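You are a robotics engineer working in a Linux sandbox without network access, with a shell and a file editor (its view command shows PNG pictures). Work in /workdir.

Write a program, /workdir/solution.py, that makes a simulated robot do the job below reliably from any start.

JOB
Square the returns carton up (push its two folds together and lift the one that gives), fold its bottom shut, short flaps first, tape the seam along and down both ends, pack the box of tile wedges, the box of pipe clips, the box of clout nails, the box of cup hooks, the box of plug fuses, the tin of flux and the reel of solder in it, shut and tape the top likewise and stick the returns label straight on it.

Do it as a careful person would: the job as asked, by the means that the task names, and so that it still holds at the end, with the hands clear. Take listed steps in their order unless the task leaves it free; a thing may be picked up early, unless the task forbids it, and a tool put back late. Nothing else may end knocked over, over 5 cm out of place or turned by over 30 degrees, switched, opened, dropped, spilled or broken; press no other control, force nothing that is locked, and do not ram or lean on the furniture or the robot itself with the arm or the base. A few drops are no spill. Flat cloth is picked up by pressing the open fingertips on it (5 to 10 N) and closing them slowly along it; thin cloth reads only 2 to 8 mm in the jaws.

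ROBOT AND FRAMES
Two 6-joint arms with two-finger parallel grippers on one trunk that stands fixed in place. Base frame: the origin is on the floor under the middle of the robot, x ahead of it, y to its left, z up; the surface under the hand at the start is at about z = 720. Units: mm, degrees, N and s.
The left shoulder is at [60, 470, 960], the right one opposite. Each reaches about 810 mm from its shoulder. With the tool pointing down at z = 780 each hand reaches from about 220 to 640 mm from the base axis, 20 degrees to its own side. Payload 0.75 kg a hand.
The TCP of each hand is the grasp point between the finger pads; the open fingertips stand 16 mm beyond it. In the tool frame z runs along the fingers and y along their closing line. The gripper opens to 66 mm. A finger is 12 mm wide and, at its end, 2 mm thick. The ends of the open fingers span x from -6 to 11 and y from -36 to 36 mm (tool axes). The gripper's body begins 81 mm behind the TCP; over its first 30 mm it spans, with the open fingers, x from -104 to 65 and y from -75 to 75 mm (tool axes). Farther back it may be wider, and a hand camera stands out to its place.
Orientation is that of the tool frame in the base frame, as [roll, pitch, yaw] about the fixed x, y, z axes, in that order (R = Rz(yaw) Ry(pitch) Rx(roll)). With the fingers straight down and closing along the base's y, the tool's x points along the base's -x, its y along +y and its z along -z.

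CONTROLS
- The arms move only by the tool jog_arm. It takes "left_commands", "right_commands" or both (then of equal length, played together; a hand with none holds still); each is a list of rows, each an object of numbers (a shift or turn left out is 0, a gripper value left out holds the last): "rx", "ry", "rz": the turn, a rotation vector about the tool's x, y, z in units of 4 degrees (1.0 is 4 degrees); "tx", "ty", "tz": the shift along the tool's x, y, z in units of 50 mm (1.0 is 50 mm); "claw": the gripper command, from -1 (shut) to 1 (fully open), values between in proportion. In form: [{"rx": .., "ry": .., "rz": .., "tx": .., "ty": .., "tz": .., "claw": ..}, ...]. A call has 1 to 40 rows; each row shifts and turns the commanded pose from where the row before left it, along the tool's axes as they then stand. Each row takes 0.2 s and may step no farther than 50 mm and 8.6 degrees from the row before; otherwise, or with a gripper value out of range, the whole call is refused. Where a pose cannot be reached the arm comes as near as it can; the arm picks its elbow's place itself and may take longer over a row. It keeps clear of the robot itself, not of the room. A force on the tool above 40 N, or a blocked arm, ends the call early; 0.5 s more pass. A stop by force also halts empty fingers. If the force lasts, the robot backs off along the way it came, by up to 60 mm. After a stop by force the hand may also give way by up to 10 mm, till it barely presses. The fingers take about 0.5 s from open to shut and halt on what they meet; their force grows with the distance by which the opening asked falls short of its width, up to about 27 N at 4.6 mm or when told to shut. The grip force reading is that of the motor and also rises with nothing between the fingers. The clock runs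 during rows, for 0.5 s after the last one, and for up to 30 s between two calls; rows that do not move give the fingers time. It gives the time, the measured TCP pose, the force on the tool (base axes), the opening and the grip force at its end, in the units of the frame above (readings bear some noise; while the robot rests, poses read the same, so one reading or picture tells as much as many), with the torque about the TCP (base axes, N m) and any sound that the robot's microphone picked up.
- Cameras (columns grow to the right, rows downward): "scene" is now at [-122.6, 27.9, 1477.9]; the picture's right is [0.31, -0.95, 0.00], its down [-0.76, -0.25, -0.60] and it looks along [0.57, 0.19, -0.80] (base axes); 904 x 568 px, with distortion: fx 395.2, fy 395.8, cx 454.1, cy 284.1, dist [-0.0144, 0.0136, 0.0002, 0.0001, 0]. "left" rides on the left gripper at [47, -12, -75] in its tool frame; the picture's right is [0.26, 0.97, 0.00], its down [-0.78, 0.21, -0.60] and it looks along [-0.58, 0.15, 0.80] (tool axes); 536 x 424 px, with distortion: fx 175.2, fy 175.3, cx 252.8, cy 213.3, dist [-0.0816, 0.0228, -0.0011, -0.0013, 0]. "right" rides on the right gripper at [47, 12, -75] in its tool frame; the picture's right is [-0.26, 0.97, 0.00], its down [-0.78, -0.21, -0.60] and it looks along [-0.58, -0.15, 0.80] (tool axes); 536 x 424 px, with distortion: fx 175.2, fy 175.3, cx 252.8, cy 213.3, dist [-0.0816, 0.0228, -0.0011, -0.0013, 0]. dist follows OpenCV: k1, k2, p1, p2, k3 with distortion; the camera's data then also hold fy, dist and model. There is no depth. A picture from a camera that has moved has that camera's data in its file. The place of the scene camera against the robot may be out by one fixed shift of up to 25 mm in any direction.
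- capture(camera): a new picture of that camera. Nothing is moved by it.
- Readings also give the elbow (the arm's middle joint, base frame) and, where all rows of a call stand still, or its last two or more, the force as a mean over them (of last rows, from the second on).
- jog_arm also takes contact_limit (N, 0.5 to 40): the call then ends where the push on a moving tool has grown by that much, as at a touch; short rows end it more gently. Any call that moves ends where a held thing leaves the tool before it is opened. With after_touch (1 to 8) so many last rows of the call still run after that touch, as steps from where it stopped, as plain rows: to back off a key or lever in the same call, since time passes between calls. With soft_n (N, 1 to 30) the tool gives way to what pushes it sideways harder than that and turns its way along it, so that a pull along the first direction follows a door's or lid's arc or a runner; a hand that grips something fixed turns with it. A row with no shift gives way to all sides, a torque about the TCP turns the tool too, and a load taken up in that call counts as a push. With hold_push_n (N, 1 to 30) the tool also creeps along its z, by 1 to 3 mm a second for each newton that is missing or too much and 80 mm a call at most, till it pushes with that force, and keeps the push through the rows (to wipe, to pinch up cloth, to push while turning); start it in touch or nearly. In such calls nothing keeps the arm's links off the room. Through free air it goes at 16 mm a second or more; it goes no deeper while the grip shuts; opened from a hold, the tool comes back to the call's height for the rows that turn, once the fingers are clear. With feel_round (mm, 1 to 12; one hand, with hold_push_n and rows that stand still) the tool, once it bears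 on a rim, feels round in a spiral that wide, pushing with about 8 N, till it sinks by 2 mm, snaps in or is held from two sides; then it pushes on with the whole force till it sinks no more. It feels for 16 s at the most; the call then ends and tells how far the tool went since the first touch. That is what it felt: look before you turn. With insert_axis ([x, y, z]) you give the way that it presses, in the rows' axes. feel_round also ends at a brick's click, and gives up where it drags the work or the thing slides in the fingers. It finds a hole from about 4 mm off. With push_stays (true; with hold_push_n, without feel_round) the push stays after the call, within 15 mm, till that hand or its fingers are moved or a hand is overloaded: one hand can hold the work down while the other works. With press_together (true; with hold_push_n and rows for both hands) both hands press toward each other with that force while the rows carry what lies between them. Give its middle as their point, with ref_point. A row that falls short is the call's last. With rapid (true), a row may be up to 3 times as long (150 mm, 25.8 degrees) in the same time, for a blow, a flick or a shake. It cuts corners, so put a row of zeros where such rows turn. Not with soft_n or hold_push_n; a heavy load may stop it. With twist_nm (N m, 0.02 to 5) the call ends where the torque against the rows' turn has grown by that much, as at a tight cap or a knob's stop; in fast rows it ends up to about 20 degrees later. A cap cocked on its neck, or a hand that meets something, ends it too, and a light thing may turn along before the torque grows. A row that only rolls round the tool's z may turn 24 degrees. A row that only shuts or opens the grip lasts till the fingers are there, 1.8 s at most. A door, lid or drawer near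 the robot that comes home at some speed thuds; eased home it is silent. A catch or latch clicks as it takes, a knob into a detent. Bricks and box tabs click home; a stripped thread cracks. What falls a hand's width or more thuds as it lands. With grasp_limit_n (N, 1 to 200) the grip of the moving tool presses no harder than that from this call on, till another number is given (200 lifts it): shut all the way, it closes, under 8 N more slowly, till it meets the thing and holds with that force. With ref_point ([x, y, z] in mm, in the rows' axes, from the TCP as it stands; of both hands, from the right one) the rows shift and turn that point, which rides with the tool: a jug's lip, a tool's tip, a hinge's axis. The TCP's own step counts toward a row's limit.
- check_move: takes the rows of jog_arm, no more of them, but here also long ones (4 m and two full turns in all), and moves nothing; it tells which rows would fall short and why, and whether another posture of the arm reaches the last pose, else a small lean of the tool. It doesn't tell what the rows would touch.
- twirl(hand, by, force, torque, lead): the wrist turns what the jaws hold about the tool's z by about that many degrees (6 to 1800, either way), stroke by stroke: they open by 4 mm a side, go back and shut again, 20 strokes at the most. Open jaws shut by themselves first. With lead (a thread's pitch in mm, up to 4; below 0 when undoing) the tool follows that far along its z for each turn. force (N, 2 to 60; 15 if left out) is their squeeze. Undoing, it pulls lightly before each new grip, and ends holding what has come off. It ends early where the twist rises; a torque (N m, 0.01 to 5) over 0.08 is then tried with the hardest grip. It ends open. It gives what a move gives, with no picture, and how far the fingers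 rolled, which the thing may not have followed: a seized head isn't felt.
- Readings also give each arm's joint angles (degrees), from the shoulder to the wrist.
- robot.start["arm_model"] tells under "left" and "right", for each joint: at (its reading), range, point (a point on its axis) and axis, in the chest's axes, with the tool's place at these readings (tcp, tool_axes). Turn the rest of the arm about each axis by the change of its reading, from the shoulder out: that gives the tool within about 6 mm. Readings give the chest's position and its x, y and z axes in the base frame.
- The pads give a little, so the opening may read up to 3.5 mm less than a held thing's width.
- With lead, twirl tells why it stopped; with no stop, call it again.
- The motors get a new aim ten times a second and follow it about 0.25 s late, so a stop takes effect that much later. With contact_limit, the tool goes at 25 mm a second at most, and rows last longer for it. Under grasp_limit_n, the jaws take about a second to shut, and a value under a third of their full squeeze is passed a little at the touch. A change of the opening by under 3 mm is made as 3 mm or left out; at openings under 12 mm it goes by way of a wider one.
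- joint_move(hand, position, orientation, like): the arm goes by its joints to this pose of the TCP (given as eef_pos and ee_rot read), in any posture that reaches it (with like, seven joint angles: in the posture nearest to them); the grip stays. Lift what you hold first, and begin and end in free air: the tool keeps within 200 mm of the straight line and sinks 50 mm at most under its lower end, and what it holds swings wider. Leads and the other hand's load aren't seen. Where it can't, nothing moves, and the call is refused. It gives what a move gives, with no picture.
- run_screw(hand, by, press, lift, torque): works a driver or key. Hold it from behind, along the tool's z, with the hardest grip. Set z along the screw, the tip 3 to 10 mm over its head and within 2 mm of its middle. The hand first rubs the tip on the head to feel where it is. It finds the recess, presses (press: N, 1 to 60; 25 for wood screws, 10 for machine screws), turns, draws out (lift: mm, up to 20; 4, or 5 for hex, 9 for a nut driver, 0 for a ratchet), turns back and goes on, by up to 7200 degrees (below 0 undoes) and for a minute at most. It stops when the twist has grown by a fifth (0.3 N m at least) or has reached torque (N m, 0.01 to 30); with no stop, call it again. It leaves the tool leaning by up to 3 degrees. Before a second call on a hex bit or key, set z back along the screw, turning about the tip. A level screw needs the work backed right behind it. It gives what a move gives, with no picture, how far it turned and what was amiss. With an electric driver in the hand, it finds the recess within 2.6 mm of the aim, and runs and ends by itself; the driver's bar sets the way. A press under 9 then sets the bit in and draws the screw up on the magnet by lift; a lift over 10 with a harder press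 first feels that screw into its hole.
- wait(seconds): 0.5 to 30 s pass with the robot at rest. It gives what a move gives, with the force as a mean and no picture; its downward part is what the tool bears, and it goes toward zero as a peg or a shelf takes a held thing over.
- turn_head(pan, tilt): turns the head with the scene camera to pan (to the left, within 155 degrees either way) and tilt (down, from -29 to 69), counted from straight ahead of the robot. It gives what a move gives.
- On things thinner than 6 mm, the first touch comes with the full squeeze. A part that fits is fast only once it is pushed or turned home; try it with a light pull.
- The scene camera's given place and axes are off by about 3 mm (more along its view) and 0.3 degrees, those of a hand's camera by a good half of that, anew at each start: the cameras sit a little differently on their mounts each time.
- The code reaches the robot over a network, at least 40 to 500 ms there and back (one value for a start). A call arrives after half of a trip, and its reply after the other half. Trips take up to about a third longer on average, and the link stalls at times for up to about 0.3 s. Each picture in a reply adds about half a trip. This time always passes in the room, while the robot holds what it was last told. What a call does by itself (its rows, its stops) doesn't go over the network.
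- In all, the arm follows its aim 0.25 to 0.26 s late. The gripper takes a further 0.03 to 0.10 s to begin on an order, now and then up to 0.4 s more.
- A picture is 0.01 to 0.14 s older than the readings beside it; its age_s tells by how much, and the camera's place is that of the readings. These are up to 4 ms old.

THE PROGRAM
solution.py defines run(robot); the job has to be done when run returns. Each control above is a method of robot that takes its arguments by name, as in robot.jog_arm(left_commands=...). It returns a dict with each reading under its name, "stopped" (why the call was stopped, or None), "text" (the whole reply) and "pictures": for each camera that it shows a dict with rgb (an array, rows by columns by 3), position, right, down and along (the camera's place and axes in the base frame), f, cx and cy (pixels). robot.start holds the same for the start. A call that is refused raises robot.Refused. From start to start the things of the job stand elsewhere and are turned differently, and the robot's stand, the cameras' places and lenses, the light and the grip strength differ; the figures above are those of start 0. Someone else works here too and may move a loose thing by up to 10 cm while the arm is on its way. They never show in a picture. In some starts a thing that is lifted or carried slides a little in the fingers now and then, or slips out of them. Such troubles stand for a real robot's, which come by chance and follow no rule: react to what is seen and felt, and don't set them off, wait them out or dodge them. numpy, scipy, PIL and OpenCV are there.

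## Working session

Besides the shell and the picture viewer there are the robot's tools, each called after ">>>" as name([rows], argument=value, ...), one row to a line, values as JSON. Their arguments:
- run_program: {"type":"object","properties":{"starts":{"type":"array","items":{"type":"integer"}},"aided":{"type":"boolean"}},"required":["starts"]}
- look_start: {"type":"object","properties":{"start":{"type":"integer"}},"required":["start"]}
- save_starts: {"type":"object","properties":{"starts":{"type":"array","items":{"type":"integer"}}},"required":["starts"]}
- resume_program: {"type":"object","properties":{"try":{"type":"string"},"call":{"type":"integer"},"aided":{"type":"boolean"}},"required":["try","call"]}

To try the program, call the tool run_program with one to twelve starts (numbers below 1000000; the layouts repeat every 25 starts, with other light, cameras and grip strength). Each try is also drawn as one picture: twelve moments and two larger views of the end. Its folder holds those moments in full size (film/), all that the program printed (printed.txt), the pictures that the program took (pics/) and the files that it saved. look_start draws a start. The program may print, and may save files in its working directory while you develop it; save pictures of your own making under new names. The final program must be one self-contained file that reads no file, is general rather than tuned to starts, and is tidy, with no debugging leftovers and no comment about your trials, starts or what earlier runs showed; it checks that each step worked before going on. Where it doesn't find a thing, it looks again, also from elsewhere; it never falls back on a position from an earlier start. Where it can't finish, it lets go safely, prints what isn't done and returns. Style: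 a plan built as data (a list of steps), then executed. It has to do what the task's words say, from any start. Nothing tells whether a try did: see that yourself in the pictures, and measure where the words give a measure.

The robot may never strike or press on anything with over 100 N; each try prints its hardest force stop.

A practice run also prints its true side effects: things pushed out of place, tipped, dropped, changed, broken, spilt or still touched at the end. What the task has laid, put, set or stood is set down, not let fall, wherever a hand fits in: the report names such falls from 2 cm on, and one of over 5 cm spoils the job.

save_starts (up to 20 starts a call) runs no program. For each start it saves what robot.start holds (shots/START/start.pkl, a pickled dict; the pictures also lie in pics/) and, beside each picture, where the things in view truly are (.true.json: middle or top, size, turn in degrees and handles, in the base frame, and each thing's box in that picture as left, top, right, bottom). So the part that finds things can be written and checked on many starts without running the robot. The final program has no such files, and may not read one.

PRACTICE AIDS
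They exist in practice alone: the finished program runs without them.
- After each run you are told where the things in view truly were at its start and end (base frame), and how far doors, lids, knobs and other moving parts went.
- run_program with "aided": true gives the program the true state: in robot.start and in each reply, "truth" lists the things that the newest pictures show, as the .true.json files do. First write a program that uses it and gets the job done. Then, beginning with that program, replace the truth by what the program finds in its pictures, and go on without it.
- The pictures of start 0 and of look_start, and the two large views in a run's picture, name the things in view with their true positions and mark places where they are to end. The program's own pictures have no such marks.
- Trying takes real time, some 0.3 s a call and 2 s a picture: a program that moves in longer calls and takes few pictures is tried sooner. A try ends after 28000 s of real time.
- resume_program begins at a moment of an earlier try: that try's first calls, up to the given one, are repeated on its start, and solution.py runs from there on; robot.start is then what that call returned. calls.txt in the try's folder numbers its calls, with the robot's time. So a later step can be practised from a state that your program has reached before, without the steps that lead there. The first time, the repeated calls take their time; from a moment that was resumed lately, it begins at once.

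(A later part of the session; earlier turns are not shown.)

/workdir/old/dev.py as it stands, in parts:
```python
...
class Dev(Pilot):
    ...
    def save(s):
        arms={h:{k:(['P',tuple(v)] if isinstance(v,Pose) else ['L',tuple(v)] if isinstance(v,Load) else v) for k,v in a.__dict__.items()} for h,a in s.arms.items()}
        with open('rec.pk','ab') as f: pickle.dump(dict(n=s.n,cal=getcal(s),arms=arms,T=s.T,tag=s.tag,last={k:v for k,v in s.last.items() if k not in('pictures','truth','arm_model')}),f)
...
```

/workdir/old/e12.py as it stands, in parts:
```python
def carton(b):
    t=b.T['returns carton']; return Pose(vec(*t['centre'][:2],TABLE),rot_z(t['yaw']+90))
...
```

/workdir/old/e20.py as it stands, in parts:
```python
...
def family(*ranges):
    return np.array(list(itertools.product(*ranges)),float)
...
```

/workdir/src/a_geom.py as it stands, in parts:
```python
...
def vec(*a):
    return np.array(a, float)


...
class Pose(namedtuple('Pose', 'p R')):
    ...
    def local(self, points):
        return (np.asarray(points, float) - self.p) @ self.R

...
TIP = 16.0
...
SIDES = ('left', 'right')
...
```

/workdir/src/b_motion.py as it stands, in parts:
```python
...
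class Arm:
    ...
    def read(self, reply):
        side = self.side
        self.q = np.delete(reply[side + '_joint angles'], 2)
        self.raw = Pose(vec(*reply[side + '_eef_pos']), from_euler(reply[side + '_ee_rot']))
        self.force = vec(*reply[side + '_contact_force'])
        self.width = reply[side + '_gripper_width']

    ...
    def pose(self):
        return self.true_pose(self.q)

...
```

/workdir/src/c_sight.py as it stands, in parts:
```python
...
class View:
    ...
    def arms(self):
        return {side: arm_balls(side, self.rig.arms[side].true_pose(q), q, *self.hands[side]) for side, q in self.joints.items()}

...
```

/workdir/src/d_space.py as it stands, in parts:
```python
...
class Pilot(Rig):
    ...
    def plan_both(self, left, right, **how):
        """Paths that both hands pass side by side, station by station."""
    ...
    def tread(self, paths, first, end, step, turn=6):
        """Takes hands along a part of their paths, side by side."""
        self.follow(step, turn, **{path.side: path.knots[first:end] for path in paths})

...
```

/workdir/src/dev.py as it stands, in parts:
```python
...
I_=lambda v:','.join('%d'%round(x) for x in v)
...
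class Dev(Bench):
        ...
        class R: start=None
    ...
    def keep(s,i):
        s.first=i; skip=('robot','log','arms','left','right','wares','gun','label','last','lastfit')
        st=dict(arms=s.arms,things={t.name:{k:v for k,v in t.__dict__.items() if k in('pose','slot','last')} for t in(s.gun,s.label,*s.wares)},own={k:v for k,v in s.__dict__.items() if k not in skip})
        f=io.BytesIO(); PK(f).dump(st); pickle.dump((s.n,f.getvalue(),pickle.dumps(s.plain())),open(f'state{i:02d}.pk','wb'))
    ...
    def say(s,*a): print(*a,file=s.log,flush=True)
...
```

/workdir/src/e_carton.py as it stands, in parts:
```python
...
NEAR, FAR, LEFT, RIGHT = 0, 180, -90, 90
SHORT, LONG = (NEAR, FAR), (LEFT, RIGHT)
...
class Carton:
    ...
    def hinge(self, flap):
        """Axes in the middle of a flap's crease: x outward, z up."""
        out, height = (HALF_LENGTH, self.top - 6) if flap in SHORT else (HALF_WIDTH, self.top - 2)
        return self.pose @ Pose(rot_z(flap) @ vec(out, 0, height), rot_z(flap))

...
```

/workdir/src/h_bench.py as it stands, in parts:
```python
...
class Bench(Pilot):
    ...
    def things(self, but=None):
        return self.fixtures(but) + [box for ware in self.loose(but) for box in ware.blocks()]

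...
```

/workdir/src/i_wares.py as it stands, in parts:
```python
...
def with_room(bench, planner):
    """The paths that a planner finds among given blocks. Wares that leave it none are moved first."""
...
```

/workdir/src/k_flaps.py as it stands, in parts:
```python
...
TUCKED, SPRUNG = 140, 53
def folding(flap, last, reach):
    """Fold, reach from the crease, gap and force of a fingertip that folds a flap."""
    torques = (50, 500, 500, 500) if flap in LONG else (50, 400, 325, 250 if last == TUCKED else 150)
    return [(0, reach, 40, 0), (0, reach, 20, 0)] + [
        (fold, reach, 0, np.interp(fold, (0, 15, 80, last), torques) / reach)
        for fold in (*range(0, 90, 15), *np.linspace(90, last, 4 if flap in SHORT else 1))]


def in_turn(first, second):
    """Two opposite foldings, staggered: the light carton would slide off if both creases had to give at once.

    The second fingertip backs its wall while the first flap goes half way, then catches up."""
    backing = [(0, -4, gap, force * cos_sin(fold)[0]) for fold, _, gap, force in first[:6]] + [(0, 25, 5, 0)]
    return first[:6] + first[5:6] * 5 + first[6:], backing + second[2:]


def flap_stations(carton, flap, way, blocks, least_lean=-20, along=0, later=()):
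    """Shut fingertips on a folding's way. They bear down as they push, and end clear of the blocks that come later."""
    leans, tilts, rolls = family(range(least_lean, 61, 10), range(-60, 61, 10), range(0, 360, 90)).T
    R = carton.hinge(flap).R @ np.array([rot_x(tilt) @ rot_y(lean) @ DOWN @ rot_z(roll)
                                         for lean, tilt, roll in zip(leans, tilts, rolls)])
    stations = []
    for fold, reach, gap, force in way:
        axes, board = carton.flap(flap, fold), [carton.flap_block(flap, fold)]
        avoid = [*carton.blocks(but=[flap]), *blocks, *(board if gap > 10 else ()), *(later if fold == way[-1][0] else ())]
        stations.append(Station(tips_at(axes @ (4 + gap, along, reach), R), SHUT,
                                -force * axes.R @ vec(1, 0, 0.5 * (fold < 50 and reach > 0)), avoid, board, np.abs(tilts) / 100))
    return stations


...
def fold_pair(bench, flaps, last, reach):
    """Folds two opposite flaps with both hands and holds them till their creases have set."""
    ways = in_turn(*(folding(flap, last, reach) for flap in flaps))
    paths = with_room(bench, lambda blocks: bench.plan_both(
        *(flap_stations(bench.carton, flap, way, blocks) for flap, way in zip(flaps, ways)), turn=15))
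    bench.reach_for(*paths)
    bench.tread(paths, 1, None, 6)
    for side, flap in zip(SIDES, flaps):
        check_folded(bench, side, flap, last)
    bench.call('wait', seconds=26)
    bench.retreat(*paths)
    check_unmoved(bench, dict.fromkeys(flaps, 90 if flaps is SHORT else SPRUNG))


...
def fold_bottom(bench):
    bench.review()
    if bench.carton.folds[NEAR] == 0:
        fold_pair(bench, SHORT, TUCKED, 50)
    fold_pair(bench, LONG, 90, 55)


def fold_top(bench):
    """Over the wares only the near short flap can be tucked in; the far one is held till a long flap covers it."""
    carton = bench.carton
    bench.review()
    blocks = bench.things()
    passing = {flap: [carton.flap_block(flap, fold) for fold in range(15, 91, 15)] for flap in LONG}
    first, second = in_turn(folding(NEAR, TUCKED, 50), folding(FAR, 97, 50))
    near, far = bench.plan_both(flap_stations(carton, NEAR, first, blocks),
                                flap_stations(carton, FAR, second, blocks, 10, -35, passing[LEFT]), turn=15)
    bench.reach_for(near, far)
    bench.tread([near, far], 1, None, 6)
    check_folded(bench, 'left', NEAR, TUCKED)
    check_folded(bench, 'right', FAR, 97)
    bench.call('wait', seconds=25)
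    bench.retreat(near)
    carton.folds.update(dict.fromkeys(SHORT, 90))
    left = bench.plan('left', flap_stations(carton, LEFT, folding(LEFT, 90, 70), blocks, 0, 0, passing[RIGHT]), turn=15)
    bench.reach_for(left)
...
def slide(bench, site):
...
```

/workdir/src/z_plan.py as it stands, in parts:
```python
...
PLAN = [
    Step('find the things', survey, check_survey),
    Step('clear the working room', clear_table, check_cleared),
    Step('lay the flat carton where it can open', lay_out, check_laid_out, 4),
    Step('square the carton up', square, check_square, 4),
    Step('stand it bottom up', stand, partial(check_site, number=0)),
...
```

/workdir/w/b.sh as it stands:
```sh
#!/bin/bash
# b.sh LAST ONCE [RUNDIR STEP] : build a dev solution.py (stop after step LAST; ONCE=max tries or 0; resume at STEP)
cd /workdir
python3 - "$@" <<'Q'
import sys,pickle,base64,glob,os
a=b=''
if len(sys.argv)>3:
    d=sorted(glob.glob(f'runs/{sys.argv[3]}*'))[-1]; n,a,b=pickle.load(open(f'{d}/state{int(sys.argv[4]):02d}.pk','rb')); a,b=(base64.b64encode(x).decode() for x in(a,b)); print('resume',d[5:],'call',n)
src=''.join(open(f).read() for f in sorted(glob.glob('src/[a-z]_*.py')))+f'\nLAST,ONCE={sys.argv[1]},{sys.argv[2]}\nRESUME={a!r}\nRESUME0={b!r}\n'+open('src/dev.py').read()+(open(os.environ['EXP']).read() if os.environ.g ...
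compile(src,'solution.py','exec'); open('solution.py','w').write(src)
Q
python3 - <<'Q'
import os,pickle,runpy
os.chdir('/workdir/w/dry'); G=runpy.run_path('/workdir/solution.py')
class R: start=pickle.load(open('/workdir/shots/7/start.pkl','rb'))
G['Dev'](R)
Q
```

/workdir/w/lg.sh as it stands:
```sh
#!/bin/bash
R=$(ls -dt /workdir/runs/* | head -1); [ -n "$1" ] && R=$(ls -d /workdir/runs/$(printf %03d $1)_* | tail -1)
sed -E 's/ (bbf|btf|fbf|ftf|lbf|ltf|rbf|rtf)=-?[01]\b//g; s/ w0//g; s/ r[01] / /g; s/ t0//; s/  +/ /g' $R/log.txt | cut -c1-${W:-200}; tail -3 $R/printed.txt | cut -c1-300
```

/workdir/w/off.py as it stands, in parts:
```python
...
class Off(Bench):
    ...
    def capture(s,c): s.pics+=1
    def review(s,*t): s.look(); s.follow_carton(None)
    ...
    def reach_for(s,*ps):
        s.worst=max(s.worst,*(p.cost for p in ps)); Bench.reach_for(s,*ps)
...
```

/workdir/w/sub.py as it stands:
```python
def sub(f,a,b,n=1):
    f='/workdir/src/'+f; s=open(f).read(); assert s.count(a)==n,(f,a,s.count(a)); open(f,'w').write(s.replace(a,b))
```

View /workdir/runs/060_start7/film.png

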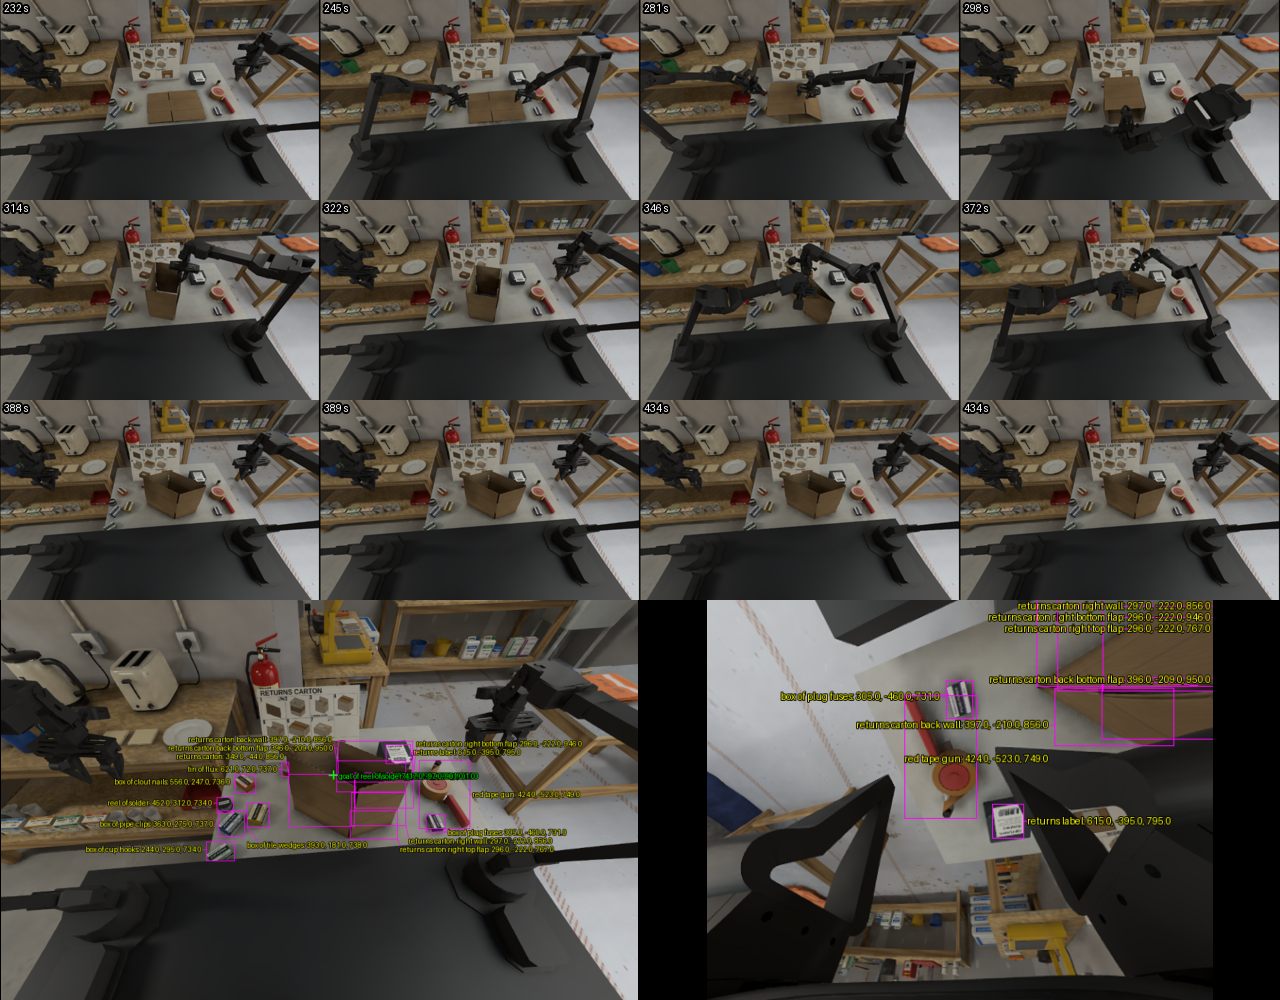

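```bash
cd /workdir; grep -n "def pushes" -A32 old/x1.py; cat old/e20.py | head -40; ls runs/059_start7 | head -40; ls runs/059_start7/film
```

```text
14:def pushes(C,flap,folds,r,F,leans,sides,rolls=(0,180)):
15-    H=C.hinge(flap); avoid=C.blocks(but=[flap]); tags=family(leans,sides,rolls)
16-    R=np.array([H.R@rot_x(sd)@rot_y(lean)@DOWN@rot_z(roll) for lean,sd,roll in tags]); cost=np.abs(tags[:,1])/100
17-    st=[Station(tips_at(C.flap(flap,0)@(g,0,r),R),SHUT,NO_PUSH,avoid+[C.flap_block(flap,0)],(),cost) for g in(40,20)]
18-    return st+[Station(tips_at(C.flap(flap,a)@(4,0,r),R),SHUT,-F(a)*C.flap(flap,a).R[:,0],avoid,[C.flap_block(flap,a)],cost) for a in folds],tags
19-def free(knots): return [Knot(k.q,k.opening) for k in knots]
20-ROLLER=vec(235.3,-33.5,0)
21-def hold(beta): return tips_at((60,0,-22),rot_y(-beta)@DOWN)
22-HOLD=hold(36)
23-GUN=np.array([[u,0,0,17] for u in range(-50,80,20)]+[[133+29*cos_sin(a)[0],25+29*cos_sin(a)[1],0,25] for a in range(0,360,30)]+[[u,-15,w,12] for u in(190,205) for w in(-17,0,17)]+[[235,-33,w,12] for w in(-17,0,17)],float)
24-GUNLOAD=Load(np.column_stack([HOLD.local(GUN[:,:3]),GUN[:,3]]),4.5,HOLD.local((130,10,0)),HOLD.local(ROLLER),HOLD.R.T@Z)
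25-def gun_R(e,roll=0,yaw=0):
26-    c,s=cos_sin(e); u=-(X*c+Z*s); v=-X*s+Z*c
27-    return rot_z(yaw)@rot_x(roll)@np.column_stack([u,v,np.cross(u,v)])
28-def roller_at(C,x,z,es,F=(0,0),dev=(0,),like=None,y=0):
29-    tags=family(es,dev,dev); R=np.array([gun_R(*t) for t in tags])
30-    cost=(np.abs(tags[:,1])+np.abs(tags[:,2]))/6+(np.abs(tags[:,0]-like)/20 if like else 0)
31-    return Station(C.pose@Pose(vec(x,y,z)-R@ROLLER,R)@HOLD,SHUT,C.pose.R@vec(F[0],0,F[1]),(),[C.hull()],cost),tags
32-def straddle(C,x,F=14):
33-    tags=family((30,40,50,60),(0,-10,-20,-30),(0,180)); R=np.array([C.pose.R@rot_z(az)@rot_y(lean)@DOWN@rot_z(roll) for lean,az,roll in tags])
34-    return [Station(tips_at(C.pose@(x,0,C.top+h),R),OPEN,-f*Z,(),C.walls(),np.abs(tags[:,1])/60) for h,f in((75,0),(44,2),(20,F),(3,F))]
35-def aside(C,x,y,F=14):
36-    tags=family((30,45,60),(-30,-60,-90,-120),(0,180)); R=np.array([C.pose.R@rot_z(az)@rot_y(lean)@DOWN@rot_z(roll) for lean,az,roll in tags])
37-    return [Station(tips_at(C.pose@(x,y,C.top+h),R),SHUT,-f*Z,(),C.walls(),np.abs(tags[:,0]-50)/40+np.abs(tags[:,1]+90)/60) for h,f in((40,0),(8,0),(3,F))]
38-def gunsay(b,C):
39-    t=next((t for n,t in b.T.items() if 'gun' in n),None); G=b.right.pose@HOLD.inverse()
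40-    if t and t['seen']==b.n: b.say('      gun h err',I_(C.pose.R.T@(vec(*t['handles'][0])-G.p)),'roller',I_(C.pose.local(G@ROLLER)))
41-def tape_path(C):
42-    T=C.top; D=(-8,-4,0,4,8); up=range(80,96,5); dn=(22,26,30,34,38); st=[]
43-    st+=[roller_at(C,-136-g,T-62,up,(F,0),like=88) for g,F in((25,0),(8,0),(0,6))]
44-    st+=[roller_at(C,-136,T-h,up,(6,0),like=85) for h in(45,30,15,5)]
45-    st+=[roller_at(C,-124-12*cos_sin(a)[0],T+12*cos_sin(a)[1],range(70,91,5),(3*cos_sin(a)[0],-3*cos_sin(a)[1]),like=80) for a in(0,30,60,90)]
46-    st+=[roller_at(C,x,T+12,range(22,86,4),(0,-7),D) for x in range(-114,115,12)]
def standing(b,which='bottom'):
    cs=[];ys=[]
    for n,d in(('front',87),('back',87),('left',122),('right',122)):
        t=b.T.get(f'returns carton {n} {which} flap')
        if t and t['seen']==b.n:
            a=vec(*t['axis']); inward=np.cross(a,Z); cs.append(vec(*t['pivot'])+inward*d); ys.append(heading(a)+(90 if d>100 else 0))
    if not cs: return None
    c=np.mean(cs,0); y=ys[0]+np.mean(wrap(np.array(ys)-ys[0],180))
    return Pose(vec(c[0],c[1],TABLE),rot_z(wrap(y-b.seam,180)+b.seam))
def update(b,C):
    b.see(); C.pose=standing(b,'bottom' if C.top>150 else 'top') or C.pose; b.say('      C',I_(C.pose.p),'%.1f'%heading(C.pose.R[:,0]))
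def family(*ranges):
    return np.array(list(itertools.product(*ranges)),float)
def pushes(C,flap,folds,r,F,leans,sides,rolls=(0,180)):
    H=C.hinge(flap); avoid=C.blocks(but=[flap]); tags=family(leans,sides,rolls)
    R=np.array([H.R@rot_x(sd)@rot_y(lean)@DOWN@rot_z(roll) for lean,sd,roll in tags]); cost=np.abs(tags[:,1])/100
    st=[Station(tips_at(C.flap(flap,0)@(g,0,r),R),SHUT,NO_PUSH,avoid+[C.flap_block(flap,0)],(),cost) for g in(40,20)]
    return st+[Station(tips_at(C.flap(flap,a)@(4,0,r),R),SHUT,-F(a)*C.flap(flap,a).R[:,0],avoid,[C.flap_block(flap,a)],cost) for a in folds],tags
def free(knots): return [Knot(k.q,k.opening) for k in knots]
ROLLER=vec(235.3,-33.5,0)
def hold(beta): return tips_at((60,0,-22),rot_y(-beta)@DOWN)
HOLD=hold(36)
GUN=np.array([[u,0,0,17] for u in range(-50,80,20)]+[[133+29*cos_sin(a)[0],25+29*cos_sin(a)[1],0,25] for a in range(0,360,30)]+[[u,-15,w,12] for u in(190,205) for w in(-17,0,17)]+[[235,-33,w,12] for w in(-17,0,17)],float)
GUNLOAD=Load(np.column_stack([HOLD.local(GUN[:,:3]),GUN[:,3]]),4.5,HOLD.local((130,10,0)),HOLD.local(ROLLER),HOLD.R.T@Z)
def gun_R(e,roll=0,yaw=0):
    c,s=cos_sin(e); u=-(X*c+Z*s); v=-X*s+Z*c
    return rot_z(yaw)@rot_x(roll)@np.column_stack([u,v,np.cross(u,v)])
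def roller_at(C,x,z,es,F=(0,0),dev=(0,),like=None,y=0):
    tags=family(es,dev,dev); R=np.array([gun_R(*t) for t in tags])
    cost=(np.abs(tags[:,1])+np.abs(tags[:,2]))/6+(np.abs(tags[:,0]-like)/20 if like else 0)
    return Station(C.pose@Pose(vec(x,y,z)-R@ROLLER,R)@HOLD,SHUT,C.pose.R@vec(F[0],0,F[1]),(),[C.hull()],cost),tags
def straddle(C,x,F=14):
    tags=family((30,40,50,60),(0,-10,-20,-30),(0,180)); R=np.array([C.pose.R@rot_z(az)@rot_y(lean)@DOWN@rot_z(roll) for lean,az,roll in tags])
    return [Station(tips_at(C.pose@(x,0,C.top+h),R),OPEN,-f*Z,(),C.walls(),np.abs(tags[:,1])/60) for h,f in((75,0),(44,2),(20,F),(3,F))]
def aside(C,x,y,F=14):
    tags=family((30,45,60),(-30,-60,-90,-120),(0,180)); R=np.array([C.pose.R@rot_z(az)@rot_y(lean)@DOWN@rot_z(roll) for lean,az,roll in tags])
    return [Station(tips_at(C.pose@(x,y,C.top+h),R),SHUT,-f*Z,(),C.walls(),np.abs(tags[:,0]-50)/40+np.abs(tags[:,1]+90)/60) for h,f in((40,0),(8,0),(3,F))]
def gunsay(b,C):
    t=next((t for n,t in b.T.items() if 'gun' in n),None); G=b.right.pose@HOLD.inverse()
    if t and t['seen']==b.n: b.say('      gun h err',I_(C.pose.R.T@(vec(*t['handles'][0])-G.p)),'roller',I_(C.pose.local(G@ROLLER)))
c086_scene.pkl
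c107_scene.pkl
c108_scene.pkl
c118_scene.pkl
c119_scene.pkl
c128_scene.pkl
c136_scene.pkl
c139_scene.pkl
calls.txt
film
film.png
log.txt
pics
printed.txt
solution.py
state03.pk
state04.pk
state05.pk
00_232s.png
01_233s.png
02_247s.png
03_281s.png
04_292s.png
05_312s.png
06_322s.png
07_343s.png
08_372s.png
09_428s.png
10_437s.png
11_445s.png
```

```bash
cd /workdir; w/lg.sh 36 | head -40; w/lg.sh 31 | head -50; w/lg.sh 32 | head -40
```

```text
39 R 389,-166,1037 e 0,1,1 F -2,-2,-1 w2
40 R 321,-132,1019 e 2,-1,-2 F 3,4,0 w2
41 R 318,-133,978 e -1,-1,-2 F 0,0,2 w2
42 grip R 318,-133,977 e -1,-1,-3 F 0,0,2 w30
43 R 319,-142,1058 e 1,-2,2 F 1,1,-2 w30
 [44s] C 391,22,856 y161 t90 bw=92 rw=88
 C 358,-58,720 159.5
[(np.float64(0.5430876946634601), np.float64(9.999992370605469)), (np.float64(0.7998641013398463), np.float64(3.6257267228316152))]
45 L 201,0,967 e 0,-1,-1 F -1,4,0
46 R 510,-123,969 e -1,-2,2 F -6,-4,-1 w30
47 grip R 510,-122,970 e -1,-1,2 F -2,-1,1
48 L 277,-28,883 e -3,1,-3 F 2,4,1 R 438,-91,882 e -2,-2,-4 F -8,-3,2
 [50s] C 388,21,856 y161 t90 bw=92 lbf=145 lw=88 rbf=142 rw=88
 C 356,-60,720 158.3
51 L 202,-1,968 e 1,-1,0 F 1,-5,0 R 510,-120,969 e -1,2,1 F 8,2,1
 [52s] C 388,21,856 y161 t90 lbf=88 lw=88 rbf=86 rw=88
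 C 356,-60,720 159.5
[(np.float64(0.42021654447151613), np.float64(11.29481315612793)), (np.float64(0.4807665435319602), np.float64(9.014301300048828))]
53 L 406,71,972 e 1,0,0 F 0,0,0
54 R 313,-179,982 e -1,1,4 F 2,2,1
55 L 371,-20,920 e -1,-2,-1 F 1,-1,12 R 344,-94,925 e 0,-2,-2 F 1,2,16
 [57s] C 390,18,856 y159 t90 bbf=90 bw=91 fbf=90 lbf=90 rbf=90 rw=89
 C 357,-62,720 158.2
58 L 405,73,974 e 0,2,1 F 4,-3,-2 R 314,-180,977 e 0,0,0 F -3,-2,-1
 [59s] C 391,19,856 y159 t90 bbf=53 bw=92 fbf=53 lbf=89 lw=88 rbf=89
 C 358,-61,720 157.7
60 R 384,-542,791 e 1,1,1 F 1,0,1
61 grip R 382,-542,790 e -1,2,0 F 0,0,0 w50
[np.int64(16), np.int64(16), np.int64(16), np.int64(16)] 13.449652960982583
62 L 258,-21,996 e 0,-1,2 F -1,0,0
63 grip L 258,-20,995 e 0,1,0 F 1,0,1 w66
64 L 259,-17,919 e 1,3,-3 F 0,1,18 w66
 [65s] C 391,19,856 y159 t90 bbf=90 bw=92 fbf=90 rbf=90 rw=88
 C 357,-62,720 157.9
66 R 382,-544,741 e -1,-1,1 F -1,0,2 w50
67 grip R 382,-545,742 e 0,-1,2 F -3,1,2 w22
68 R 384,-546,790 e 1,-2,0 F 3,-1,-8 w22
69 R 383,-545,982 e 1,-2,2 F 2,1,-6 w22
234,217,210,214,219,218,217,213,214,211,190,157,130,86,53,29,23,19,18,19,15,14,13,7,-1,-12,-21,-25,-24,-45,-41,-49,-55,-58,-53,-43,-46,-40,-28,-23
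85,0,0 85,0,0 85,0,0 85,0,0 85,0,0 85,0,0 85,0,0 80,0,0 80,0,0 80,0,0 75,0,0 68,-4,0 60,-8,4 52,-8,0 44,-4,0 36,0,0 36,0,0 36,0,0 36,0,0 36,0,0 36,0,0 36,0,0 36,0,0 36,0,0 36,0,0 36,0,0 36,0,0 36,0,0 
39 R 436,-99,1016 e -1,2,0 F -6,-5,-3 w2
40 R 437,-101,975 e 0,0,-5 F 6,5,1 w2
41 grip R 437,-101,974 e 0,0,-6 F 7,6,1 w30
42 R 431,-133,1043 e 1,-2,2 F 1,1,-2 w30
 [43s] C 265,-90,856 y-90 t90 bw=92 rw=88
 C 352,-93,720 89.4
(20, 0, 0) 1.3322843702822027 3.161115465459038 (10, 0, 180) 5.662080212624037 1.1158118675336606
44 jump R 422,-241,1038 e 0,-1,0 F 5,3,1 w30
45 jump R 391,-312,997 e 0,0,0 F 4,2,1 w30
46 jump R 350,-258,969 e -1,0,0 F 4,2,-1 w30
47 grip R 350,-257,969 e -1,0,0 F 3,1,-1
48 jump L 353,75,968 e -1,0,0 F -2,3,0
 [49s] C 265,-90,856 y-90 t90 lw=88 rw=88
 C 352,-93,720 89.4
50 L 353,55,969 e -1,0,1 F -3,4,-2 R 352,-237,969 e 1,0,0 F -3,-2,0
51 L 362,20,963 e 9,7,0 F -2,9,1 R 356,-204,963 e 5,-8,-1 F -3,-8,2
 [52s] C 266,-94,856 y-89 t90 lbf=26 lw=88 rbf=25 rw=88
 C 352,-96,720 90.0
53 L 362,-10,927 e 9,5,5 F 0,4,9 R 358,-174,927 e 6,-7,4 F 0,-5,13
 [54s] C 266,-94,856 y-89 t90 bbf=-2 lbf=81 lw=88 rbf=83 rw=88
 C 353,-96,720 90.0
55 L 350,36,969 e -4,-3,1 F 4,-5,0 R 350,-219,968 e 0,2,-1 F 4,3,-1
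 [56s] C 261,-92,856 y-88 t90 bbf=-2 lbf=42 lw=87 rbf=43 rw=87
 C 348,-94,720 90.6
57 L 352,-11,898 e -1,0,2 F 1,-3,4 R 352,-172,899 e 1,0,1 F 0,0,6
 [58s] C 264,-94,856 y-88 t90 bbf=-2 bw=92 lbf=117 lw=88 rbf=124 rw=88
 C 351,-96,720 90.2
59 L 350,36,970 e -4,-3,2 F 4,-5,0 R 348,-220,969 e -3,2,1 F 4,2,0
 [60s] C 264,-94,856 y-89 t90 bbf=-2 fbf=-2 lbf=62 lw=88 rbf=65 rw=88
 C 351,-95,720 90.3
61 L 351,-12,895 e -1,-1,-1 F 1,-3,4 R 353,-172,899 e 2,1,1 F 1,0,5
 [63s] C 266,-94,856 y-89 t90 bbf=-2 bw=92 lbf=122 lw=88 rbf=125 rw=88
 C 352,-96,720 89.6
64 L 349,35,969 e -4,-3,1 F 3,-5,0 R 351,-219,970 e 0,3,1 F 4,3,-1
 [65s] C 265,-94,856 y-89 t90 bbf=-2 lbf=73 lw=88 rbf=76 rw=88
 C 352,-95,720 90.0
66 L 349,-6,885 e -4,-2,-1 F 3,-6,2 R 350,-176,887 e -1,3,1 F -1,3,4
 [68s] C 265,-94,856 y-89 t90 lbf=134 lw=88 rbf=140 rw=88
 C 352,-95,720 88.9
69 L 353,74,968 e -1,0,0 F 4,-2,1 R 351,-259,968 e 1,-2,0 F 4,3,-1
 [70s] C 265,-94,856 y-89 t90 lbf=81 lw=88 rbf=85 rw=88
 C 352,-95,720 90.3
 [72s] C 265,-94,856 y-89 t90 lbf=81 lw=88 rbf=85 rw=88
 C 352,-95,720 90.3
39 R 316,-150,1018 e -2,1,-3 F 3,4,0 w2
40 R 317,-151,977 e 0,0,-3 F 0,-1,2 w2
41 grip R 317,-152,976 e 0,0,-4 F 1,1,2 w30
42 R 319,-161,1057 e 1,-2,1 F 0,1,-2 w30
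 [43s] C 448,-44,856 y135 t90 bw=92 rw=88
 C 384,-103,720 134.2
(20, 0, 0) 1.3322843702820704 3.161115465459117 (10, 0, 180) 5.662080212624019 1.1158118675336663
44 jump R 363,-210,1121 e 1,-1,0 F 2,1,-2 w30
45 jump R 510,-268,1012 e 1,0,1 F -3,-2,0 w30
46 jump R 499,-221,969 e 0,0,0 F -5,-2,-2 w30
47 grip R 499,-222,969 e 0,-1,0 F -5,-2,-1
48 jump L 268,16,968 e 0,-1,0 F -1,3,-1
49 L 281,2,969 e 0,0,1 F -2,4,-1 R 485,-205,969 e 0,2,0 F 7,4,0
50 L 322,-37,884 e 0,2,-2 F 4,-7,2 R 444,-168,881 e -1,-2,-5 F 0,3,3
 [52s] C 449,-49,856 y136 t90 bw=92 lbf=147 lw=88 rbf=136 rw=88
 C 386,-109,720 133.4
53 L 269,17,967 e 1,0,-1 F 2,-5,0 R 500,-224,970 e 0,-3,1 F -6,-2,-1
 [54s] C 450,-49,856 y136 t90 lbf=90 lw=88 rbf=83 rw=88
 C 388,-109,720 134.8
(30, -30, 180) 12 0.6230681935184434 (30, 0, 180) 12 0.0
55 jump R 511,-237,1117 e 1,-3,0 F 6,2,2
56 jump R 336,-244,1028 e 0,0,0 F 2,2,1
57 jump R 291,-204,975 e -1,0,-1 F 3,3,0
58 jump L 281,48,1021 e -1,-1,0 F -3,4,-2
59 jump L 456,77,1094 e 3,3,0 F -4,4,-2
60 jump L 479,-8,974 e 1,1,0 F -6,3,-2
61 L 461,-25,966 e -3,-2,-8 F 7,-6,2 R 305,-190,976 e -1,0,0 F -2,-2,0
62 L 435,-50,969 e 2,4,1 F 10,1,5 R 336,-160,968 e -1,-1,-3 F -7,-7,4
 [63s] C 450,-48,856 y135 t90 bbf=29 bw=90 fbf=25 lbf=90 rbf=85 rw=90
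 C 389,-110,720 135.0
64 L 414,-71,923 e 3,4,0 F -2,6,17 R 358,-138,927 e -1,-1,2 F -4,-4,15
 [65s] C 452,-47,856 y135 t90 bbf=90 bw=90 fbf=90 lbf=90 lw=90 rbf=90 rw=90
 C 390,-108,720 135.0
 [67s] C 453,-47,856 y135 t90 bbf=90 bw=90 fbf=90 lbf=90 lw=90 rbf=90 rw=90
 C 391,-108,720 134.8
68 L 480,-9,974 e 1,0,0 F -6,5,-2 R 293,-204,974 e 1,0,-2 F 3,2,0
 [69s] C 453,-49,856 y135 t90 bbf=53 bw=91 fbf=53 lbf=90 rbf=88 rw=89
 C 391,-110,720 134.6
```

```bash
cd /workdir; grep -n "^def flap_stations" -A42 runs/059_start7/solution.py; sed -n 40,80p old/e20.py | grep -n "pushes" ; python3 -c "
from PIL import Image
ims=[Image.open(f'runs/059_start7/film/{n}.png') for n in('07_343s','08_372s','09_428s','10_437s')]
print(ims[0].size)
W=Image.new('RGB',(1200,800))
for i,m in enumerate(ims):
    w,h=m.size; W.paste(m.crop((int(w*.3),int(h*.2),int(w*.75),int(h*.68))).resize((600,400),Image.LANCZOS),(i%2*600,i//2*400))
W.save('w/m.jpg')"
```

```text
1963:def flap_stations(carton, flap, last, blocks, reach=50, least_lean=-20, along=0, down=0.0, later=()):
1964-    """The way of shut fingertips that fold a flap, pushing at some reach from its crease.
1965-
1966-    At their end they also keep clear of the blocks that come later."""
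1967-    leans, tilts, rolls = family(range(least_lean, 61, 10), range(-60, 61, 10), range(0, 360, 90)).T
1968-    R = carton.hinge(flap).R @ np.array([rot_x(tilt) @ rot_y(lean) @ DOWN @ rot_z(roll)
1969-                                         for lean, tilt, roll in zip(leans, tilts, rolls)])
1970-    avoid, cost = carton.blocks(but=[flap]) + blocks, np.abs(tilts) / 100
1971-    stations = [Station(tips_at(carton.flap(flap, 0) @ (gap, along, reach), R), SHUT, NO_PUSH,
1972-                        avoid + [carton.flap_block(flap, 0)], (), cost) for gap in (40, 20)]
1973-    torques = (50, 500, 500, 500) if flap in LONG else (50, 400, 325, 250 if last == TUCKED else 150)
1974-    for fold in [*range(0, 90, 15), *np.linspace(90, last, 4 if flap in SHORT else 1)]:
1975-        axes, force = carton.flap(flap, fold), np.interp(fold, (0, 15, 80, last), torques) / reach
1976-        stations.append(Station(tips_at(axes @ (4, along, reach), R), SHUT, -force * axes.R @ vec(1, 0, down * (fold < 50)),
1977-                                [*avoid, *(later if fold == last else ())], [carton.flap_block(flap, fold)], cost))
1978-    return stations
1979-
1980-
1981-def check_folded(bench, side, flap, fold):
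1982-    """Feels whether a hand has got its flap as far as it should."""
1983-    out, _, up = bench.carton.hinge(flap).local(bench.arms[side].pose @ (TIP * Z))
1984-    if math.degrees(math.atan2(4 - out, up)) % 360 < fold - 16:
1985-        raise Trouble('a flap does not go down')
1986-
1987-
1988-def fold_pair(bench, flaps, last, reach):
1989-    """Folds two opposite flaps with both hands and holds them till their creases have set."""
1990-    carton = bench.carton
1991-    paths = with_room(bench, lambda blocks: bench.plan_both(
1992-        *(flap_stations(carton, flap, last, blocks, reach) for flap in flaps), turn=15))
1993-    bench.reach_for(*paths)
1994-    bench.tread(paths, 1, None, 6)
1995-    for side, flap in zip(SIDES, flaps):
1996-        check_folded(bench, side, flap, last)
1997-    bench.call('wait', seconds=28)
1998-    bench.retreat(*paths)
1999-
2000-
2001-def fold_bottom(bench):
2002-    carton = bench.carton
2003-    bench.follow_carton(bench.look(), shaped=carton.folds[NEAR] > 0)
2004-    if max(carton.folds[flap] for flap in LONG) < 35:
2005-        fold_pair(bench, SHORT, TUCKED, 50)
13:    P=b.plan_both(*[pushes(C,f,A,r,F,leans,sides,(0,90,180,270))[0] for f in flaps],turn=15); b.say([(p.cost,p.room) for p in P.values()])
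(640, 400)
```

View /workdir/w/m.jpg

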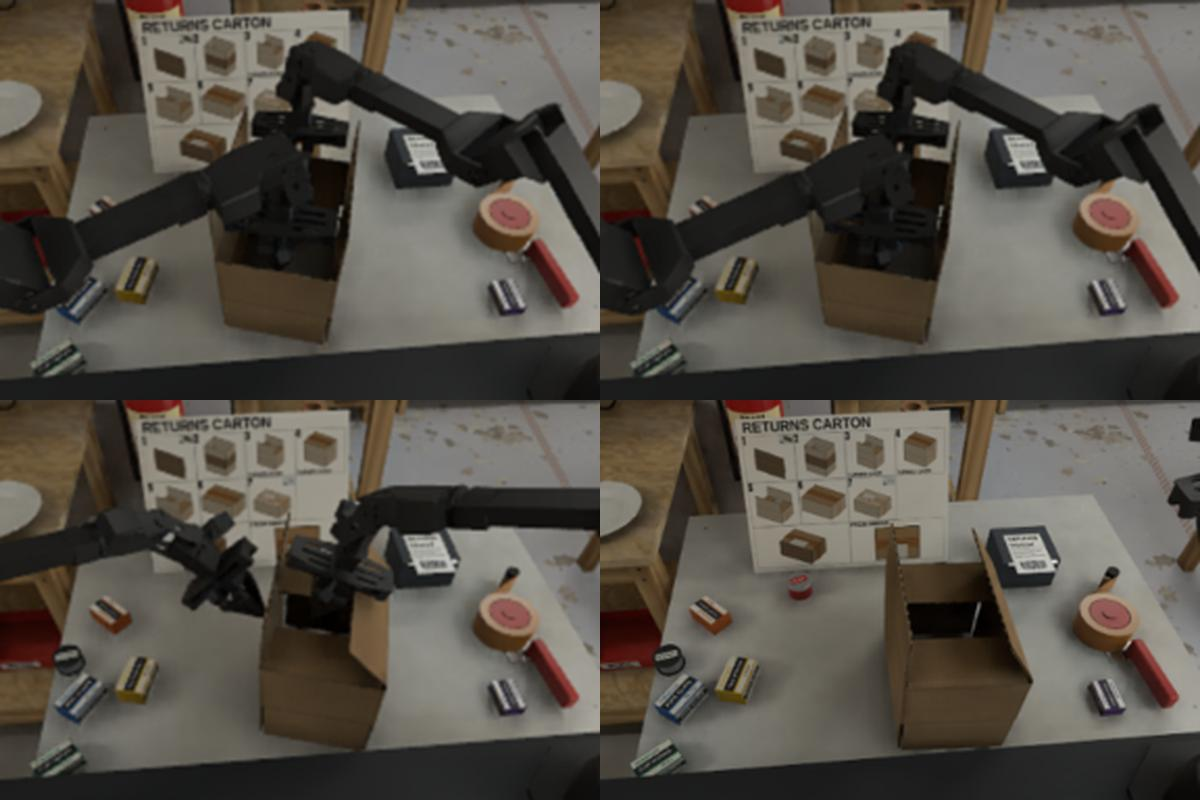

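```bash
cd /workdir; python3 - <<'E'
exec(open('/workdir/w/sub.py').read())
s=open('src/k_flaps.py').read()
a=s.index('def in_turn'); b=s.index('def flap_stations')
open('src/k_flaps.py','w').write(s[:a]+s[b:])
sub('k_flaps.py','''    """Shut fingertips on a folding's way. They bear down as they push, and end clear of the blocks that come later."""''','''    """Shut fingertips on a folding's way, which end clear of the blocks that come later.

    They bear down as they push, so that the light carton does not slide."""''')
sub('k_flaps.py',"vec(1, 0, 0.5 * (fold < 50 and reach > 0))","vec(1, 0, 0.6 * (fold < 50))")
sub('k_flaps.py',"""    ways = in_turn(*(folding(flap, last, reach) for flap in flaps))
    paths = with_room(bench, lambda blocks: bench.plan_both(
        *(flap_stations(bench.carton, flap, way, blocks) for flap, way in zip(flaps, ways)), turn=15))
""","""    paths = with_room(bench, lambda blocks: bench.plan_both(
        *(flap_stations(bench.carton, flap, folding(flap, last, reach), blocks) for flap in flaps), turn=15))
""")
sub('k_flaps.py',"""    first, second = in_turn(folding(NEAR, TUCKED, 50), folding(FAR, 97, 50))
    near, far = bench.plan_both(flap_stations(carton, NEAR, first, blocks),
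                                flap_stations(carton, FAR, second, blocks, 10, -35, passing[LEFT]), turn=15)
""","""    near, far = bench.plan_both(flap_stations(carton, NEAR, folding(NEAR, TUCKED, 50), blocks),
                                flap_stations(carton, FAR, folding(FAR, 97, 50), blocks, 10, -35, passing[LEFT]), turn=15)
""")
sub('k_flaps.py',"fold_pair(bench, LONG, 90, 55)","fold_pair(bench, LONG, 90, 60)")
E
w/b.sh 99 2 059 5
```

```text
resume 059_start7 call 118
```

>>> resume_program(try="059_start7", call=118, aided=true)

```text
start 7: the program ran to its end; ended at 469 s after 30 calls; force stops 0; side effects: none; picture: runs/061_start7/film.png
truly, at the start (base frame, mm): returns carton middle [390.0, -75.0, 722.0], turned -90.0 degrees; box of tile wedges middle [391.0, 173.0, 738.0], turned -16.0 degrees; returns carton inside top [345.0, -75.0, 808.0], turned -90.0 degrees; box of pipe clips middle [247.0, 144.0, 737.0], turned -10.0 degrees; box of clout nails middle [556.0, 247.0, 736.0], turned 45.0 degrees; box of cup hooks middle [244.0, 295.0, 734.0], turned -54.0 degrees; box of plug fuses middle [572.0, -89.0, 731.0], turned -177.0 degrees; tin of flux middle [621.0, 72.0, 737.0], turned -66.0 degrees; reel of solder middle [452.0, 312.0, 734.0], turned -78.0 degrees; returns label middle [615.0, -395.0, 795.0], turned -90.0 degrees; returns carton front bottom flap middle [296.0, -75.0, 722.0], turned to 0.0 degrees (shut 90.0, open 0.0); returns carton left bottom flap middle [300.0, -40.0, 729.0], turned to 0.0 degrees (shut 90.0, open 0.0); returns carton left wall middle [390.0, -40.0, 729.0], turned to 2.0 degrees (shut 90.0, open 0.0); returns carton back bottom flap middle [296.0, -245.0, 732.0], turned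 to 0.0 degrees (shut 90.0, open 0.0); returns carton back wall middle [390.0, -245.0, 732.0], turned to 178.0 degrees (shut 90.0, open 0.0); returns carton left top flap middle [480.0, -40.0, 729.0], turned to 0.0 degrees (shut 90.0, open 0.0)
truly, at the end (base frame, mm): returns carton middle [377.0, -109.0, 856.0], turned 177.0 degrees; box of tile wedges middle [393.0, 181.0, 738.0], turned -16.0 degrees; returns carton inside top [373.0, -196.0, 901.0], turned 177.0 degrees; box of pipe clips middle [363.0, 275.0, 737.0], turned -34.0 degrees; box of clout nails middle [556.0, 247.0, 736.0], turned 45.0 degrees; box of cup hooks middle [244.0, 295.0, 734.0], turned -54.0 degrees; box of plug fuses middle [305.0, -460.0, 731.0], turned -178.0 degrees; tin of flux middle [621.0, 72.0, 737.0], turned -66.0 degrees; reel of solder middle [452.0, 312.0, 734.0], turned -78.0 degrees; returns label middle [615.0, -395.0, 795.0], turned -90.0 degrees; returns carton back bottom flap middle [364.0, -261.0, 944.0], turned to 30.6 degrees (shut 90.0, open 0.0); returns carton back wall middle [363.0, -282.0, 856.0], turned to 92.3 degrees (shut 90.0, open 0.0); returns carton right bottom flap middle [291.0, -194.0, 900.0], turned to 94.8 degrees (shut 90.0, open 0.0); red tape gun middle [424.0, -523.0, 749.0], turned 5.0 degrees; returns carton left bottom flap middle [449.0, -198.0, 904.0], turned to 89.4 degrees (shut 90.0, open 0.0); returns carton right wall middle [248.0, -190.0, 856.0], turned to 87.7 degrees (shut 90.0, open 0.0)
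truly, parts that move: returns carton front bottom flap turns from 90 (shut) to 0 (open) degrees: 0 at the start, -0.1 to 1.4 on the way, 1.3 at the end; returns carton left bottom flap turns from 90 (shut) to 0 (open) degrees: 0 at the start, 0 to 147.1 on the way, 89.4 at the end; returns carton left wall turns from 90 (shut) to 0 (open) degrees: 2 at the start, 2 to 87.9 on the way, 87.7 at the end; returns carton back bottom flap turns from 90 (shut) to 0 (open) degrees: 0 at the start, -1.4 to 43.1 on the way, 30.6 at the end; returns carton back wall turns from 90 (shut) to 0 (open) degrees: 178 at the start, 92.1 to 178 on the way, 92.3 at the end; returns carton left top flap turns from 90 (shut) to 0 (open) degrees: 0 at the start, 0 to 0 on the way, -0 at the end; returns carton back top flap turns from 90 (shut) to 0 (open) degrees: -0 at the start, -0 to 1.2 on the way, 1.2 at the end; returns carton right bottom flap turns from 90 (shut) to 0 (open) degrees: -0 at the start, -0 to 157.2 on the way, 94.8 at the end
fold the bottom shut: a flap does not go down
fold the bottom shut: the carton has slid away from the fingers
FAILED at 5
```

```bash
cd /workdir; w/lg.sh | grep -v 'travel\|feel_t\|back_out'
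```

```text
== 5 fold the bottom shut n=118 t=322 cpu=1
 [119s] C 417,2,856 y165 t90 bw=92
 carton 390,-82,165 -> 389,-82,165 q0.83
122 grip R 551,-130,967 e 0,4,0 F 0,0,0
123 fold_pair L 303,-59,879 e -3,0,-4 F -1,6,2 R 480,-105,882 e 4,1,-1 F -10,-3,2
125 fold_pair L 224,-37,967 e 0,-1,-1 F 1,-7,1 R 551,-135,965 e 1,-1,-1 F 8,4,1
 [128s] C 418,-1,856 y166 t90 bw=92 lbf=95 rbf=96
 carton 389,-82,165 -> 392,-86,166 q0.81
131 fold_pair L 397,-46,903 e -4,2,-18 r2 F 0,0,2 R 380,-119,915 e -3,-2,-11 F 0,1,5
!! fold the bottom shut: a flap does not go down
 [136s] C 372,-63,856 y178 t90 bbf=30 bw=92 lbf=90 rbf=95
 carton 392,-86,166 -> 358,-144,175 q0.56
 carton 392,-86,166 -> 348,-176,158 q0.63
 carton 392,-86,166 -> 355,-145,175 q0.58
 carton 392,-86,166 -> 361,-149,177 q0.61
 carton 392,-86,166 -> 356,-146,175 q0.56
139 fold_pair L 357,-110,905 e -6,0,-16 r2 F -1,-1,2 R 357,-182,918 e -2,-1,-8 F 1,0,5
141 fold_pair L 369,-6,975 e 0,0,-2 F 3,-3,-1 R 353,-283,983 e 0,3,1 F 4,2,3
 [144s] C 377,-109,856 y177 t90 bbf=31 bw=92 lbf=89 rbf=95 rw=88
 carton 361,-149,177 -> 367,-195,177 q0.68
 carton 361,-149,177 -> 367,-195,177 q0.68
 carton 361,-149,177 -> 366,-195,177 q0.68
 carton 361,-149,177 -> 367,-195,177 q0.67
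 carton 361,-149,177 -> 366,-196,177 q0.67
!! fold the bottom shut: the carton has slid away from the fingers
!! FAILED at 5
fold the bottom shut: a flap does not go down
fold the bottom shut: the carton has slid away from the fingers
FAILED at 5
```

```bash
cd /workdir; sed -n 1,24p old/e20.py; ls x; cat > x/a.py <<'E'

def fold_bottom(b):
    b.review()
    fold_pair(b, SHORT, TUCKED, 50)
    b.keep(5)
    paths=b.plan_both(*(flap_stations(b.carton, f, folding(f, 90, 60), b.things()) for f in LONG), turn=15)
    fam=family(range(-20, 61, 10), range(-60, 61, 10), range(0, 360, 90))
    for p in paths: b.say([I_(fam[i]) for i in p.picks])
    b.reach_for(*paths)
    for i in range(1,7):
        b.tread(paths,i,i+1,6); b.capture('scene')
        for h,f in zip(SIDES,LONG): b.say('     ',h,'tip',I_(b.carton.hinge(f).local(b.arms[h].pose@(TIP*Z))),'F',I_(b.carton.hinge(f).R.T@b.arms[h].force))
    raise KeyError
PLAN[5]=PLAN[5]._replace(act=fold_bottom)
E
EXP=x/a.py w/b.sh 5 1 059 5
```

```text
def standing(b,which='bottom'):
    cs=[];ys=[]
    for n,d in(('front',87),('back',87),('left',122),('right',122)):
        t=b.T.get(f'returns carton {n} {which} flap')
        if t and t['seen']==b.n:
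            a=vec(*t['axis']); inward=np.cross(a,Z); cs.append(vec(*t['pivot'])+inward*d); ys.append(heading(a)+(90 if d>100 else 0))
    if not cs: return None
    c=np.mean(cs,0); y=ys[0]+np.mean(wrap(np.array(ys)-ys[0],180))
    return Pose(vec(c[0],c[1],TABLE),rot_z(wrap(y-b.seam,180)+b.seam))
def update(b,C):
    b.see(); C.pose=standing(b,'bottom' if C.top>150 else 'top') or C.pose; b.say('      C',I_(C.pose.p),'%.1f'%heading(C.pose.R[:,0]))
def family(*ranges):
    return np.array(list(itertools.product(*ranges)),float)
def pushes(C,flap,folds,r,F,leans,sides,rolls=(0,180)):
    H=C.hinge(flap); avoid=C.blocks(but=[flap]); tags=family(leans,sides,rolls)
    R=np.array([H.R@rot_x(sd)@rot_y(lean)@DOWN@rot_z(roll) for lean,sd,roll in tags]); cost=np.abs(tags[:,1])/100
    st=[Station(tips_at(C.flap(flap,0)@(g,0,r),R),SHUT,NO_PUSH,avoid+[C.flap_block(flap,0)],(),cost) for g in(40,20)]
    return st+[Station(tips_at(C.flap(flap,a)@(4,0,r),R),SHUT,-F(a)*C.flap(flap,a).R[:,0],avoid,[C.flap_block(flap,a)],cost) for a in folds],tags
def free(knots): return [Knot(k.q,k.opening) for k in knots]
ROLLER=vec(235.3,-33.5,0)
def hold(beta): return tips_at((60,0,-22),rot_y(-beta)@DOWN)
HOLD=hold(36)
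GUN=np.array([[u,0,0,17] for u in range(-50,80,20)]+[[133+29*cos_sin(a)[0],25+29*cos_sin(a)[1],0,25] for a in range(0,360,30)]+[[u,-15,w,12] for u in(190,205) for w in(-17,0,17)]+[[235,-33,w,12] for w in(-17,0,17)],float)
GUNLOAD=Load(np.column_stack([HOLD.local(GUN[:,:3]),GUN[:,3]]),4.5,HOLD.local((130,10,0)),HOLD.local(ROLLER),HOLD.R.T@Z)
a.py
resume 059_start7 call 118
```

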